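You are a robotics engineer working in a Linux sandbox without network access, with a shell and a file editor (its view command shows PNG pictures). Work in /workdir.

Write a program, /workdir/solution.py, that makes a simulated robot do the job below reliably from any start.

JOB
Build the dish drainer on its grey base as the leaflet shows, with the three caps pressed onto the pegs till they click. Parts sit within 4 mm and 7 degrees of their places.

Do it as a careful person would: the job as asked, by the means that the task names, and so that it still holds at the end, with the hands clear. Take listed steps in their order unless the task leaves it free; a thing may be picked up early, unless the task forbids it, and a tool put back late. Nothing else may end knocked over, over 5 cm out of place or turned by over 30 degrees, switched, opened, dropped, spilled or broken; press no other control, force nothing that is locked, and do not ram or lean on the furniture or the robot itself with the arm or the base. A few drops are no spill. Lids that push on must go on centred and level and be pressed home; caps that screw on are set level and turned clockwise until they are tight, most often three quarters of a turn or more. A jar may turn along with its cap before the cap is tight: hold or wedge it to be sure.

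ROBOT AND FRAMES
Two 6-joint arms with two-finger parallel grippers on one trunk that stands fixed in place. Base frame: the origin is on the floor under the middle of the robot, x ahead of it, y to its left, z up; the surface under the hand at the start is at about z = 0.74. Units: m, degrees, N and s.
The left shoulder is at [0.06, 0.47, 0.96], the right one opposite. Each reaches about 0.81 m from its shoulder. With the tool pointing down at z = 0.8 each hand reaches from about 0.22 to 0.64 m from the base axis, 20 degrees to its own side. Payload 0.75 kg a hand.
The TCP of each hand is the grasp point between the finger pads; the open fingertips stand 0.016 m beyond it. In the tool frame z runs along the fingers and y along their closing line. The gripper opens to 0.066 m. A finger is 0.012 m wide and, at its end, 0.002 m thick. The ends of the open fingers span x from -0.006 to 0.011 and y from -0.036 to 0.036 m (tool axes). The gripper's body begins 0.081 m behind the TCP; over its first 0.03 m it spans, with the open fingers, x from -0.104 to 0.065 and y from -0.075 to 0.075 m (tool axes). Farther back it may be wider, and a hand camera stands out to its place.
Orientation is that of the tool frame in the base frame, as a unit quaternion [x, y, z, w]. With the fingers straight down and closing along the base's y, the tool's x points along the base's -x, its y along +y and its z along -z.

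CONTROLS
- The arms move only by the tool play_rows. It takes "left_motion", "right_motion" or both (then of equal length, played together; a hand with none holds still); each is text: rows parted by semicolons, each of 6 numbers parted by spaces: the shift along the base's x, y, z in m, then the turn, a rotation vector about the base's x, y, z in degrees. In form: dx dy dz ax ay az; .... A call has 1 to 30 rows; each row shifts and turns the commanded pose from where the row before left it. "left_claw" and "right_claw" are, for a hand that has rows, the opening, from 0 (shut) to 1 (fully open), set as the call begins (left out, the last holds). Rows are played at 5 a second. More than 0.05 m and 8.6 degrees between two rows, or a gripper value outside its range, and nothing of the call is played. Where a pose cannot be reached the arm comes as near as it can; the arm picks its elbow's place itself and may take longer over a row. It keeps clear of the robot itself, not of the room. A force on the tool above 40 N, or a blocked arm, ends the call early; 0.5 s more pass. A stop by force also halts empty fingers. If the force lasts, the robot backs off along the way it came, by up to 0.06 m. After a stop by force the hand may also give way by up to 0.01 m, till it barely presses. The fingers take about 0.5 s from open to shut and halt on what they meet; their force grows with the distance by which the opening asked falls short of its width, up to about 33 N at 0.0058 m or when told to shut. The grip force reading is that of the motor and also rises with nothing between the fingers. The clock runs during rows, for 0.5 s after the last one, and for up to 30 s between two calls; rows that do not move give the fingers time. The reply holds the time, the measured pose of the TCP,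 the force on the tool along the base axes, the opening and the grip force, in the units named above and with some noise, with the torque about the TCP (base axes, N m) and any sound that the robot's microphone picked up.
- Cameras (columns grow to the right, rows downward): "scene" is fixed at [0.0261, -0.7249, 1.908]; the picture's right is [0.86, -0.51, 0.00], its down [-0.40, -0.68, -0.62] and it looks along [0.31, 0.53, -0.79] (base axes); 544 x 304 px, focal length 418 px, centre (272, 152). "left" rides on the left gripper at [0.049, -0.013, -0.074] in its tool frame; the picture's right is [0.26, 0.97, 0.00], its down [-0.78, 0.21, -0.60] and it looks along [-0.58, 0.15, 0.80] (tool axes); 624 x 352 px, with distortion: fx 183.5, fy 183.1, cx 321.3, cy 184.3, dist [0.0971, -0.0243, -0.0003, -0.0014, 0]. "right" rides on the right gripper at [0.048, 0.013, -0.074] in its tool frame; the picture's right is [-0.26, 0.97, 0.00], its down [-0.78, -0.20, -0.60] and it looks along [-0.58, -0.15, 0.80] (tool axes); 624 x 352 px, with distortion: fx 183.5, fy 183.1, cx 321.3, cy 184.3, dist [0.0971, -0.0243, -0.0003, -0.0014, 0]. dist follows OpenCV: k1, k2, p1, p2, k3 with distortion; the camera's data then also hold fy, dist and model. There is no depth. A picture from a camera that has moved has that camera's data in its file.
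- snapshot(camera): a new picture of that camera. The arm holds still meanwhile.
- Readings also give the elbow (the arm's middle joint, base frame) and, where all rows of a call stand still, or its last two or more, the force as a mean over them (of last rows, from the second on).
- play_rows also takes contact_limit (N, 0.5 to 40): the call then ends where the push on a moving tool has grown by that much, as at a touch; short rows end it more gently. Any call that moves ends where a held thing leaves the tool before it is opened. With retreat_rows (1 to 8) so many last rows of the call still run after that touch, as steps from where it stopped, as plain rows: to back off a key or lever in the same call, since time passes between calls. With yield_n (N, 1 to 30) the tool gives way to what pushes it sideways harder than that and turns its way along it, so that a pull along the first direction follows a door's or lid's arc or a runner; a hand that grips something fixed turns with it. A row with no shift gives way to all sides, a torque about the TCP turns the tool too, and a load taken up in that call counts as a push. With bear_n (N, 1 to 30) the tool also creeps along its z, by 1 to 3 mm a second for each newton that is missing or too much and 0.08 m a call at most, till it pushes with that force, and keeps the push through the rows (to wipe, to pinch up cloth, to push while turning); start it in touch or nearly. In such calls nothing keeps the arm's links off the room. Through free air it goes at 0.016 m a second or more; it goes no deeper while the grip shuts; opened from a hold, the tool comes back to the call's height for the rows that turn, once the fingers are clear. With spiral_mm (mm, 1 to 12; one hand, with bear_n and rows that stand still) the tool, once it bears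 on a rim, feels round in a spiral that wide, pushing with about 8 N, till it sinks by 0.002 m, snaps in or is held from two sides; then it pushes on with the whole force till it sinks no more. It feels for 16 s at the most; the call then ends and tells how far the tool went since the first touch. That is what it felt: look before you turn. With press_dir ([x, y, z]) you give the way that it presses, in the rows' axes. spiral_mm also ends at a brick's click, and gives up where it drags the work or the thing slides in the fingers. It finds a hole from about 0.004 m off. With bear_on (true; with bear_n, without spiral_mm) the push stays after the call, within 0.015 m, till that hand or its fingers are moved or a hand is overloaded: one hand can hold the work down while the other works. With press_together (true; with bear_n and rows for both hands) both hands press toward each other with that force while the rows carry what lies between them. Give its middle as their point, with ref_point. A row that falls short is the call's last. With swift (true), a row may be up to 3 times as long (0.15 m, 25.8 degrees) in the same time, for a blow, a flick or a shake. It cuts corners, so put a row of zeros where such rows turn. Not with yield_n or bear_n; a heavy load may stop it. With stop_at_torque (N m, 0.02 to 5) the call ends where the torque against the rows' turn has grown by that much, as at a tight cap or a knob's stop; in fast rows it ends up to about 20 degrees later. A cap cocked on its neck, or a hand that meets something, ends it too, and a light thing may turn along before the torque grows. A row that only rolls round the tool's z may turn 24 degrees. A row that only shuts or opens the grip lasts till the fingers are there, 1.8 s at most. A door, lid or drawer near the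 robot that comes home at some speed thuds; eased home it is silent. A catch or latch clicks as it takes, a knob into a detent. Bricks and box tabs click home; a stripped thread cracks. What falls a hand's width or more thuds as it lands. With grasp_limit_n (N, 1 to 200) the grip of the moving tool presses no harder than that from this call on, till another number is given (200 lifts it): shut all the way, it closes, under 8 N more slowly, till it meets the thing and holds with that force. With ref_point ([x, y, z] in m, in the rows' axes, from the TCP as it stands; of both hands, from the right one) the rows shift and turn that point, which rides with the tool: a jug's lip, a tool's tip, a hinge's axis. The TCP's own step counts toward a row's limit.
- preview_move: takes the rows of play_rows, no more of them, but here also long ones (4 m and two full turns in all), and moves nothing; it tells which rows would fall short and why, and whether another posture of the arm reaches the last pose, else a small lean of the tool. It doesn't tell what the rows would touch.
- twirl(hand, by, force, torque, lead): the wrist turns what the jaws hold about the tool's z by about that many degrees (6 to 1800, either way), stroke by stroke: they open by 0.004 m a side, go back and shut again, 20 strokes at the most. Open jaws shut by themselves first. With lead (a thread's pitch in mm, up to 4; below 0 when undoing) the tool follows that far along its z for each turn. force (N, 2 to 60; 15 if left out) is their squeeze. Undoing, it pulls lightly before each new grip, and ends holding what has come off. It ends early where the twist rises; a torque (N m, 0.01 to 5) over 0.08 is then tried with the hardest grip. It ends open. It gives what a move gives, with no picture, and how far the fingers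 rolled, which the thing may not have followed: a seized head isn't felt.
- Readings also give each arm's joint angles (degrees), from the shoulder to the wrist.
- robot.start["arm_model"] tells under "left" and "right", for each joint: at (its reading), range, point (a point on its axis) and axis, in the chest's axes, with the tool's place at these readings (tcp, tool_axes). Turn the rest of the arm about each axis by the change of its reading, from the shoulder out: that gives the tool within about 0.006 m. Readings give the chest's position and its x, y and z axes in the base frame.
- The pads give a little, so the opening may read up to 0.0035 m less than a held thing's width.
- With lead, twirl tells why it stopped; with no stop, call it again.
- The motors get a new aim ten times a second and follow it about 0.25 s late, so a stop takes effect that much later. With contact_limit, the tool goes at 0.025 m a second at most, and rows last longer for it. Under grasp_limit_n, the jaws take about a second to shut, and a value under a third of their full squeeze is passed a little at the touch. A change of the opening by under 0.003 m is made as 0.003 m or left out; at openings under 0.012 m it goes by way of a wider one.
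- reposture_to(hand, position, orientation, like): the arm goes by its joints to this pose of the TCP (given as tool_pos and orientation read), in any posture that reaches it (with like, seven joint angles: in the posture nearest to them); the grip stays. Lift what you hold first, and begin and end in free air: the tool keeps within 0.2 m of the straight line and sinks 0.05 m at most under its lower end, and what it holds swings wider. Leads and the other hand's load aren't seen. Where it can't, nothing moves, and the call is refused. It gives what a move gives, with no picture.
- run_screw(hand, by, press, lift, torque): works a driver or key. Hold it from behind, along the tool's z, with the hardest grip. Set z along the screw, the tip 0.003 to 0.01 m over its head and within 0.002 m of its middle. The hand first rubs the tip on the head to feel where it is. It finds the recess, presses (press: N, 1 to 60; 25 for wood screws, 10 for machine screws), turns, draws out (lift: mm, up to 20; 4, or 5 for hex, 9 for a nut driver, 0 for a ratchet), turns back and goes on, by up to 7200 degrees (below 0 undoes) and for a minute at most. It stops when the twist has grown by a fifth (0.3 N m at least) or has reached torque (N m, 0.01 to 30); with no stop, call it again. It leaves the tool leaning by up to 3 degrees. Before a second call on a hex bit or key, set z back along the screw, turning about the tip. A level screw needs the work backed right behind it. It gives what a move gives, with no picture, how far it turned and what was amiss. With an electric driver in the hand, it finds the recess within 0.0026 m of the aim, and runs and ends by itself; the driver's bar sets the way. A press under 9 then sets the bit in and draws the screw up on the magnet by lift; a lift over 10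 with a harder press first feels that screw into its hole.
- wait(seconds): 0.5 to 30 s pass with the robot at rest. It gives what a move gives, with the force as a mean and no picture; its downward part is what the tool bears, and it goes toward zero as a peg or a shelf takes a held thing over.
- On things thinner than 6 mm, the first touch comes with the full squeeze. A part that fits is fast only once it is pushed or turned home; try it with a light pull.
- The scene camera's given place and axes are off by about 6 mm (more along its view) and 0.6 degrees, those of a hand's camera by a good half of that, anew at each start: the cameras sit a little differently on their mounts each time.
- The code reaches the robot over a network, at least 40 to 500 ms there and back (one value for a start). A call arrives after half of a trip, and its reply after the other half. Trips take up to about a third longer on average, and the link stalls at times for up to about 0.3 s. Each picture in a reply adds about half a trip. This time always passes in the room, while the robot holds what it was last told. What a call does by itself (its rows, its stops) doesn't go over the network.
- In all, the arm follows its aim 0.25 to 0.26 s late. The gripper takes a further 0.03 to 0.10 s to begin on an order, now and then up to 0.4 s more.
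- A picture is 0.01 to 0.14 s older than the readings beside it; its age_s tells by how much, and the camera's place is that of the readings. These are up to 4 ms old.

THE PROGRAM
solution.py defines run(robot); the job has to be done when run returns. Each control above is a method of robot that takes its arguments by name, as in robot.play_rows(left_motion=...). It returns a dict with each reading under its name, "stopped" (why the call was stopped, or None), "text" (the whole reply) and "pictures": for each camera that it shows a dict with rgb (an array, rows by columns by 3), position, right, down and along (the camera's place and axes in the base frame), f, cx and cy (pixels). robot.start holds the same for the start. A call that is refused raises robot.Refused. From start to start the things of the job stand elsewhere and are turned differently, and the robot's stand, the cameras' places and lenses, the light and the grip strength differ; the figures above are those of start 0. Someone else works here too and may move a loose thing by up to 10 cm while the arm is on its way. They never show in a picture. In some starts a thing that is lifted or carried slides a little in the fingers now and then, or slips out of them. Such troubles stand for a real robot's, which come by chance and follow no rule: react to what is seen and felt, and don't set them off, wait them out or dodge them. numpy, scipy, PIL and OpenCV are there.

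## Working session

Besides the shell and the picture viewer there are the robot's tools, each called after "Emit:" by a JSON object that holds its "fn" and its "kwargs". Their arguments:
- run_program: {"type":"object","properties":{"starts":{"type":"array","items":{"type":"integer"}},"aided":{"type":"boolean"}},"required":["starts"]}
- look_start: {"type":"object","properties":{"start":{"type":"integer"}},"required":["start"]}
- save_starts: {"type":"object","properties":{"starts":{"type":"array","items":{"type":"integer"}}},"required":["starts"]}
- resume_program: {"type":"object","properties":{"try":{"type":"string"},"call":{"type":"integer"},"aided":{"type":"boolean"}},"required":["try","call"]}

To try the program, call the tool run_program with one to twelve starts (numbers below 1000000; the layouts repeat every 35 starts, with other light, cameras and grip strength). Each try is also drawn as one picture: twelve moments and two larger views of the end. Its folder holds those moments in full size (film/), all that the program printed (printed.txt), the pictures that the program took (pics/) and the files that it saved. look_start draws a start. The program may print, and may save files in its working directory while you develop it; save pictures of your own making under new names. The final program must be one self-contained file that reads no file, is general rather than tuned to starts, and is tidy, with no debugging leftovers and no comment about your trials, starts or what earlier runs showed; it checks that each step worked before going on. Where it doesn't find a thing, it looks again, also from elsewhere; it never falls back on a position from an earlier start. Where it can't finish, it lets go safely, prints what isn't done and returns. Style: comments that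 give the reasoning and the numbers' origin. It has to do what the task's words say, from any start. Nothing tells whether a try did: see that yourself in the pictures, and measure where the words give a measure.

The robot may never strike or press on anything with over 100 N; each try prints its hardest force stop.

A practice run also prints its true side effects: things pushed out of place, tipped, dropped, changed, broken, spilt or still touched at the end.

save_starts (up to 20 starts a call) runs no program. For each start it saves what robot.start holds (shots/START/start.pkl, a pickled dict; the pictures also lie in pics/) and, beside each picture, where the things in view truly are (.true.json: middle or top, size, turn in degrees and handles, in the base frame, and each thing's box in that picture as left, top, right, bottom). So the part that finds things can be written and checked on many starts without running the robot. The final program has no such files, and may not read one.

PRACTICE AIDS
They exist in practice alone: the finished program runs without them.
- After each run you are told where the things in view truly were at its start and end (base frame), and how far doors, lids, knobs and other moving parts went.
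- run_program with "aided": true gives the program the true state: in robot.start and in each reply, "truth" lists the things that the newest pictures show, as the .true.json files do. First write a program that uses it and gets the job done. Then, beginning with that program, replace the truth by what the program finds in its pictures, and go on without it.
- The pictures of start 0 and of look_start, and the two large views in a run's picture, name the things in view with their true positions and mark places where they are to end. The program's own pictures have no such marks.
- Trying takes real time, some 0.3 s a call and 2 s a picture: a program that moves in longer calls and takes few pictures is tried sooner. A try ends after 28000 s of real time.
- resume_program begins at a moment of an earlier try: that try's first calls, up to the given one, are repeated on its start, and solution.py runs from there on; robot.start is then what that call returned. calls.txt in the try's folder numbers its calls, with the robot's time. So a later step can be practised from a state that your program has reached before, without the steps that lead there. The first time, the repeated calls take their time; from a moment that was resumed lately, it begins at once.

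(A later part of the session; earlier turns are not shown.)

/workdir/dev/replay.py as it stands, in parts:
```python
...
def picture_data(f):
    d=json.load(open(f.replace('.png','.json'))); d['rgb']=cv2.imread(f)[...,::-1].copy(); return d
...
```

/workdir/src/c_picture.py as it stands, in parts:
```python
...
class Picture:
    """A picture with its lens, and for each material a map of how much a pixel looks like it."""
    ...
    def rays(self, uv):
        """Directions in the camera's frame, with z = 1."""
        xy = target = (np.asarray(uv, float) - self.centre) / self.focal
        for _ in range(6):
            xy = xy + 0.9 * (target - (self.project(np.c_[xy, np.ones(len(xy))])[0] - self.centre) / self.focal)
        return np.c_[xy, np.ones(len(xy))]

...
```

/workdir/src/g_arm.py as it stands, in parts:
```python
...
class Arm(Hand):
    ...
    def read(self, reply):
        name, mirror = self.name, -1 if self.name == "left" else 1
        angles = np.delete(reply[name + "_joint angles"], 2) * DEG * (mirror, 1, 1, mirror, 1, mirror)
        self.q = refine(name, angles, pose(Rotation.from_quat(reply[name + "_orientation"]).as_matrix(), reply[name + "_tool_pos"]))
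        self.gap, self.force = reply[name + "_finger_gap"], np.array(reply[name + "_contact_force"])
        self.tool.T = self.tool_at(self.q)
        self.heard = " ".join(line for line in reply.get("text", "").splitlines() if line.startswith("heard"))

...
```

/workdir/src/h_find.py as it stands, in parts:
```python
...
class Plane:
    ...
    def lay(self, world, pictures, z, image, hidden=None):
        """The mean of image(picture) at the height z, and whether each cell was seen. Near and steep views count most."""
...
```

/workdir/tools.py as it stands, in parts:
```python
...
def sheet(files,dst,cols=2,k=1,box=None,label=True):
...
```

View /workdir/tmp/a.png

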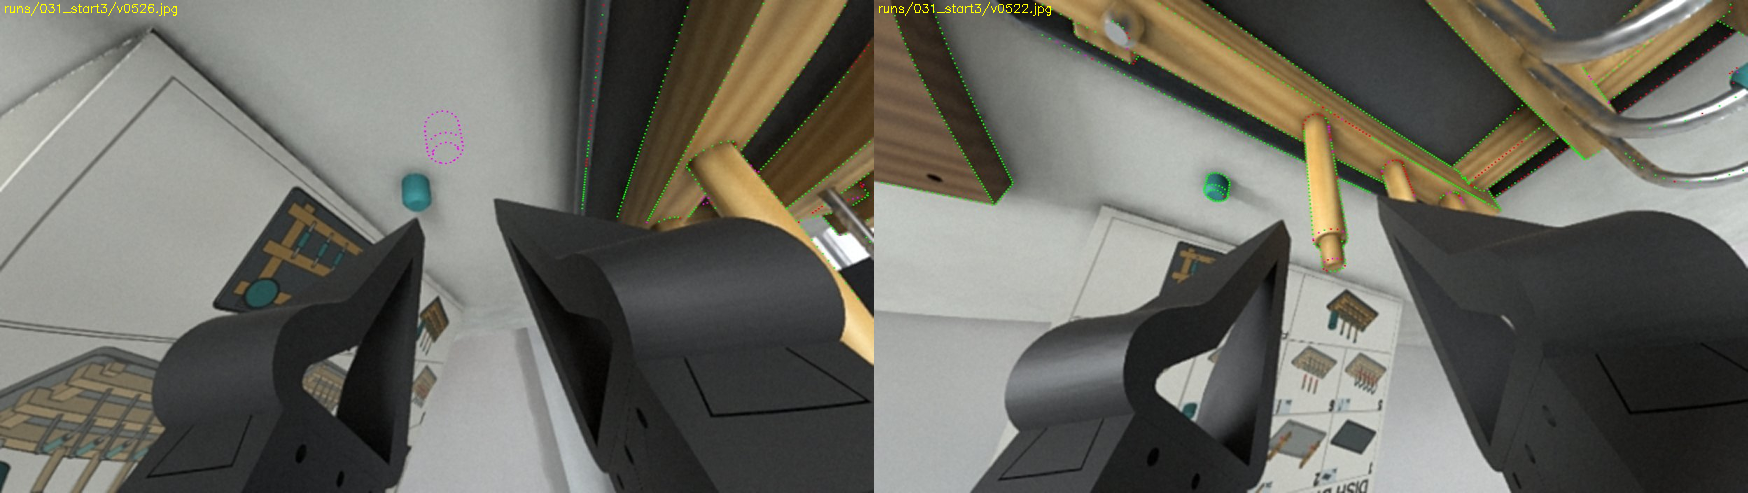

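```bash
cd /workdir && python3 -c "
from tools import *
import collections
names=collections.Counter()
for f in glob.glob('shots/*/pics/*.true.json'):
    for t in json.load(open(f)): names[t['name']]+=1
print(names)
sheet(['shots/%d/pics/000_scene.png'%s for s in (3,8,22,15)],'tmp/a.png',2,1.6)
"; ls runs/031_start3/film | head -20
```

```text
00_0s.png
01_26s.png
02_48s.png
03_106s.png
04_134s.png
05_167s.png
06_207s.png
07_258s.png
08_320s.png
09_439s.png
10_542s.png
11_616s.pngTraceback (most recent call last):
  File "<string>", line 6, in <module>
    for t in json.load(open(f)): names[t['name']]+=1
                                       ~^^^^^^^^
TypeError: string indices must be integers, not 'str'
```

View /workdir/tmp/a.png

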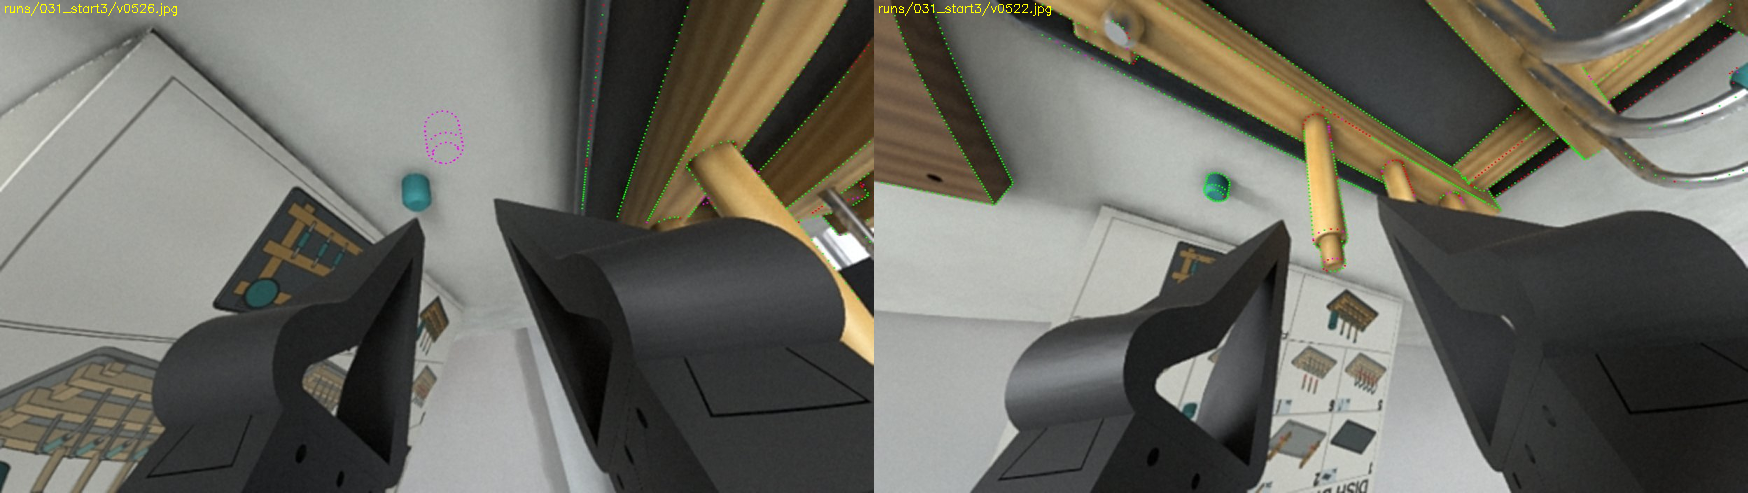

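```bash
cd /workdir && python3 -c "
from tools import *
import collections
names=collections.Counter()
for f in glob.glob('shots/*/pics/*.true.json'):
    for t in json.load(open(f))['things']: names[t['name']]+=1
print(names)
sheet(['shots/%d/pics/000_scene.png'%s for s in (3,8,22,15)],'tmp/a.png',2,1.5)
"
```

```text
Counter({'plate hoop': 525, 'glass peg': 315, 'notched bearer': 210, 'hoop rail': 210, 'drainer base': 105, 'peg rail': 105, 'cutlery cup': 105, 'peg cap': 102, 'hoop holder': 3})
```

View /workdir/tmp/a.png

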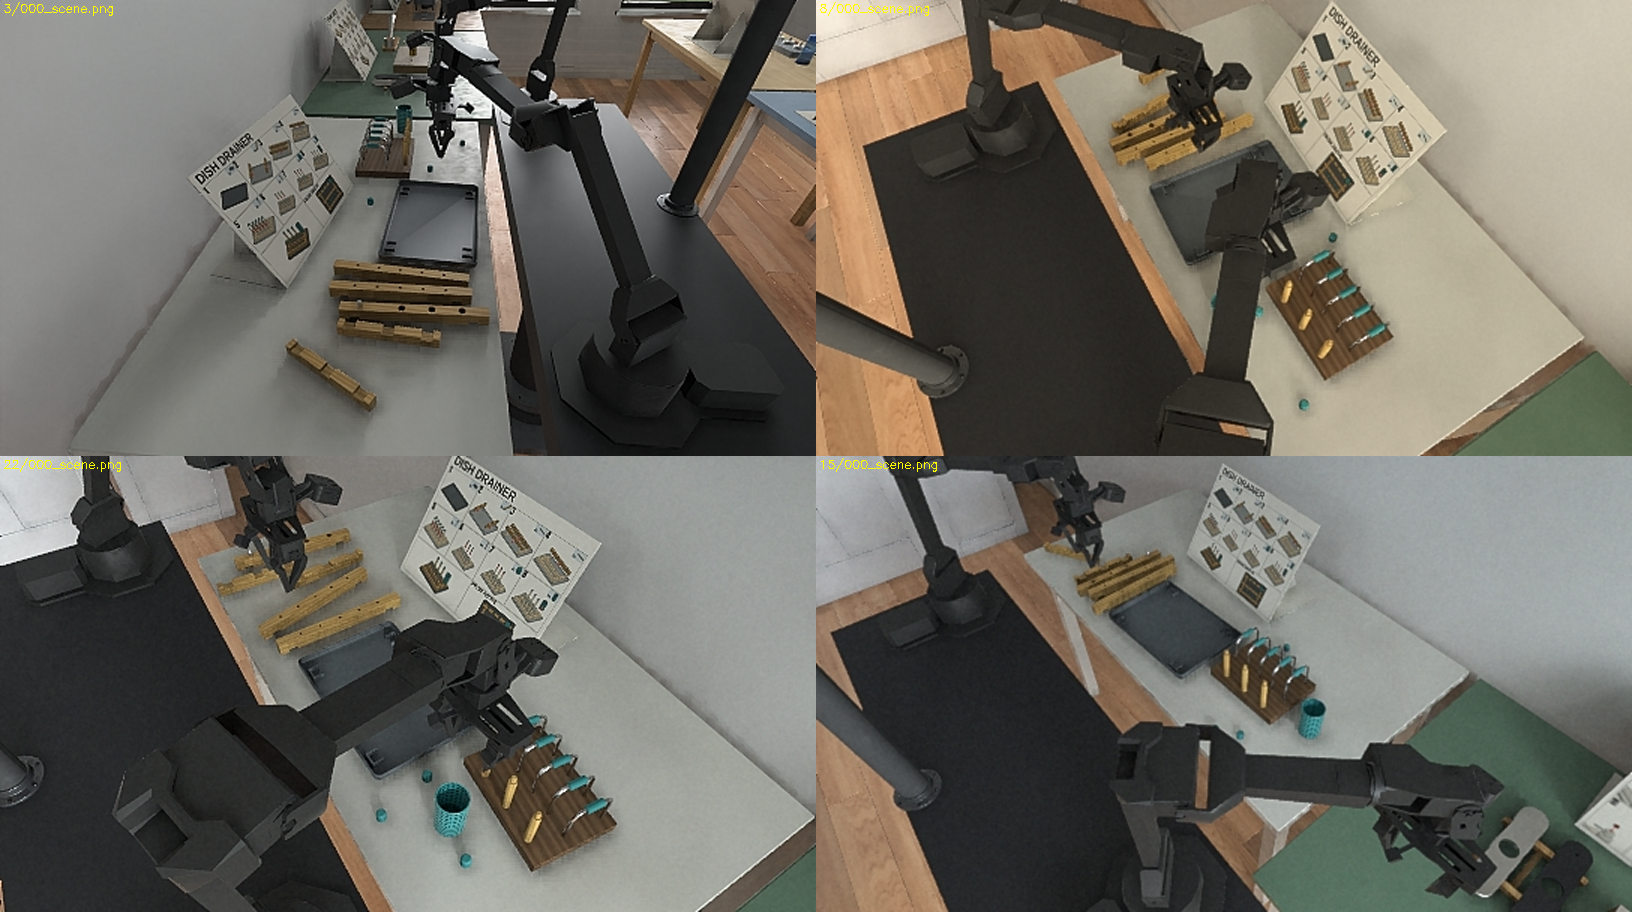

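```bash
cd /workdir && cat > tmp/l1.py <<'E'
exec(open('/workdir/dev/replay.py').read())
P={3:[(286,289),(352,190),(188,178),(291,95)],22:[(400,114),(545,184),(440,-20),(601,85)],8:[(449,103),(532,225),(520,-5),(630,130)],15:[(372,99),(456,166),(405,8),(504,70)]}
for s,pts in P.items():
    p=Picture(picture_data(f'shots/{s}/pics/000_scene.png')); r=p.rays(np.array(pts)/1.5)@p.given[:3,:3].T; e=p.given[:3,3]
    X=e+r*((0.74-e[2])/r[:,2:]); tr=[t for t in json.load(open(f'shots/{s}/pics/000_scene.true.json'))['things'] if 'base' in t['name']][0]
    top=[e+r[i+2]*(X[i,1]-e[1])/r[i+2,1] for i in (0,1)]
    print(s,tr['centre'],tr['yaw'],X[:2,:2].round(3).tolist(),np.round(top,2).tolist())
E
python3 tmp/l1.py; python3 - <<'E'
import pickle
L=pickle.load(open('/workdir/dev/lay.pkl','rb')); print(type(L), list(L.items())[0] if isinstance(L,dict) else L[0])
E
```

```text
3 [0.364, -0.019, 0.75] -93.0 [[0.664, 0.231], [0.591, -0.164]] [[0.79, 0.23, 1.01], [0.72, -0.16, 1.02]]
22 [0.412, -0.081, 0.75] -89.0 [[0.631, 0.254], [0.781, -0.122]] [[0.73, 0.25, 1.05], [0.86, -0.12, 0.97]]
8 [0.45, 0.106, 0.75] 176.0 [[0.671, 0.32], [0.64, -0.087]] [[0.84, 0.32, 1.0], [0.81, -0.09, 0.97]]
15 [0.504, 0.138, 0.75] -86.0 [[0.751, 0.397], [0.743, -0.019]] [[0.89, 0.4, 1.0], [0.89, -0.02, 0.99]]
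<class 'dict'> (0, [('tray', array([[ 0.01745241,  0.9998477 ,  0.        ,  0.516     ],
       [-0.9998477 ,  0.01745241,  0.        ,  0.093     ],
       [ 0.        ,  0.        ,  1.        ,  0.74      ],
       [ 0.        ,  0.        ,  0.        ,  1.        ]])), ('bearer', array([[ 0.93969262, -0.34202014,  0.        ,  0.489     ],
       [ 0.34202014,  0.93969262,  0.        ,  0.57      ],
       [ 0.        ,  0.        ,  1.        ,  0.74      ],
       [ 0.        ,  0.        ,  0.        ,  1.        ]])), ('bearer', array([[ 0.99026807, -0.1391731 ,  0.        ,  0.39      ],
       [ 0.1391731 ,  0.99026807,  0.        ,  0.482     ],
       [ 0.        ,  0.        ,  1.        ,  0.74      ],
       [ 0.        ,  0.        ,  0.        ,  1.        ]])), ('hoop rail', array([[ 0.9998477 ,  0.01745241,  0.        ,  0.45      ],
       [-0.01745241,  0.9998477 ,  0.        ,  0.293     ],
       [ 0.        ,  0.        ,  1.        ,  0.74      ],
       [ 0.        ,  0.        ,  0.        ,  1.        ]])), ('hoop rail', array([[1.   , 0.   , 0.   , 0.498],
       [0.   , 1.   , 0.   , 0.336],
       [0.   , 0.   , 1.   , 0.74 ],
       [0.   , 0.   , 0.   , 1.   ]])), ('peg rail', array([[1.   , 0.   , 0.   , 0.475],
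       [0.   , 1.   , 0.   , 0.4  ],
       [0.   , 0.   , 1.   , 0.74 ],
       [0.   , 0.   , 0.   , 1.   ]])), ('hoop', array([[ 0.9961947 , -0.08715574,  0.        ,  0.523     ],
       [ 0.08715574,  0.9961947 ,  0.        , -0.131     ],
       [ 0.        ,  0.        ,  1.        ,  0.745     ],
       [ 0.        ,  0.        ,  0.        ,  1.        ]])), ('hoop', array([[ 0.9961947 , -0.08715574,  0.        ,  0.527     ],
       [ 0.08715574,  0.9961947 ,  0.        , -0.175     ],
       [ 0.        ,  0.        ,  1.        ,  0.745     ],
       [ 0.        ,  0.        ,  0.        ,  1.        ]])), ('hoop', array([[ 0.9961947 , -0.08715574,  0.        ,  0.532     ],
       [ 0.08715574,  0.9961947 ,  0.        , -0.219     ],
       [ 0.        ,  0.        ,  1.        ,  0.745     ],
       [ 0.        ,  0.        ,  0.        ,  1.        ]])), ('hoop', array([[ 0.9961947 , -0.08715574,  0.        ,  0.536     ],
       [ 0.08715574,  0.9961947 ,  0.        , -0.262     ],
       [ 0.        ,  0.        ,  1.        ,  0.745     ],
       [ 0.        ,  0.        ,  0.        ,  1.        ]])), ('hoop', array([[ 0.9961947 , -0.08715574,  0.        ,  0.54      ],
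       [ 0.08715574,  0.9961947 ,  0.        , -0.306     ],
       [ 0.        ,  0.        ,  1.        ,  0.745     ],
       [ 0.        ,  0.        ,  0.        ,  1.        ]])), ('peg', array([[ 0.08715574,  0.9961947 ,  0.        ,  0.433     ],
       [-0.9961947 ,  0.08715574,  0.        , -0.161     ],
       [ 0.        ,  0.        ,  1.        ,  0.745     ],
       [ 0.        ,  0.        ,  0.        ,  1.        ]])), ('peg', array([[ 0.08715574,  0.9961947 ,  0.        ,  0.439     ],
       [-0.9961947 ,  0.08715574,  0.        , -0.227     ],
       [ 0.        ,  0.        ,  1.        ,  0.745     ],
       [ 0.        ,  0.        ,  0.        ,  1.        ]])), ('peg', array([[ 0.08715574,  0.9961947 ,  0.        ,  0.445     ],
       [-0.9961947 ,  0.08715574,  0.        , -0.293     ],
       [ 0.        ,  0.        ,  1.        ,  0.745     ],
       [ 0.        ,  0.        ,  0.        ,  1.        ]])), ('cup', array([[-0.98768834,  0.15643447,  0.        ,  0.356     ],
       [-0.15643447, -0.98768834, -0.        , -0.331     ],
       [-0.        ,  0.        ,  1.        ,  0.74      ],
       [ 0.        ,  0.        ,  0.        ,  1.        ]])), ('cap', array([[ 0.68199836,  0.7313537 ,  0.        ,  0.333     ],
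       [-0.7313537 ,  0.68199836,  0.        ,  0.034     ],
       [ 0.        ,  0.        ,  1.        ,  0.74      ],
       [ 0.        ,  0.        ,  0.        ,  1.        ]])), ('holder', array([[ 0.08715574,  0.9961947 ,  0.        ,  0.50370655],
       [-0.9961947 ,  0.08715574,  0.        , -0.22104036],
       [ 0.        ,  0.        ,  1.        ,  0.74      ],
       [ 0.        ,  0.        ,  0.        ,  1.        ]]))])
```

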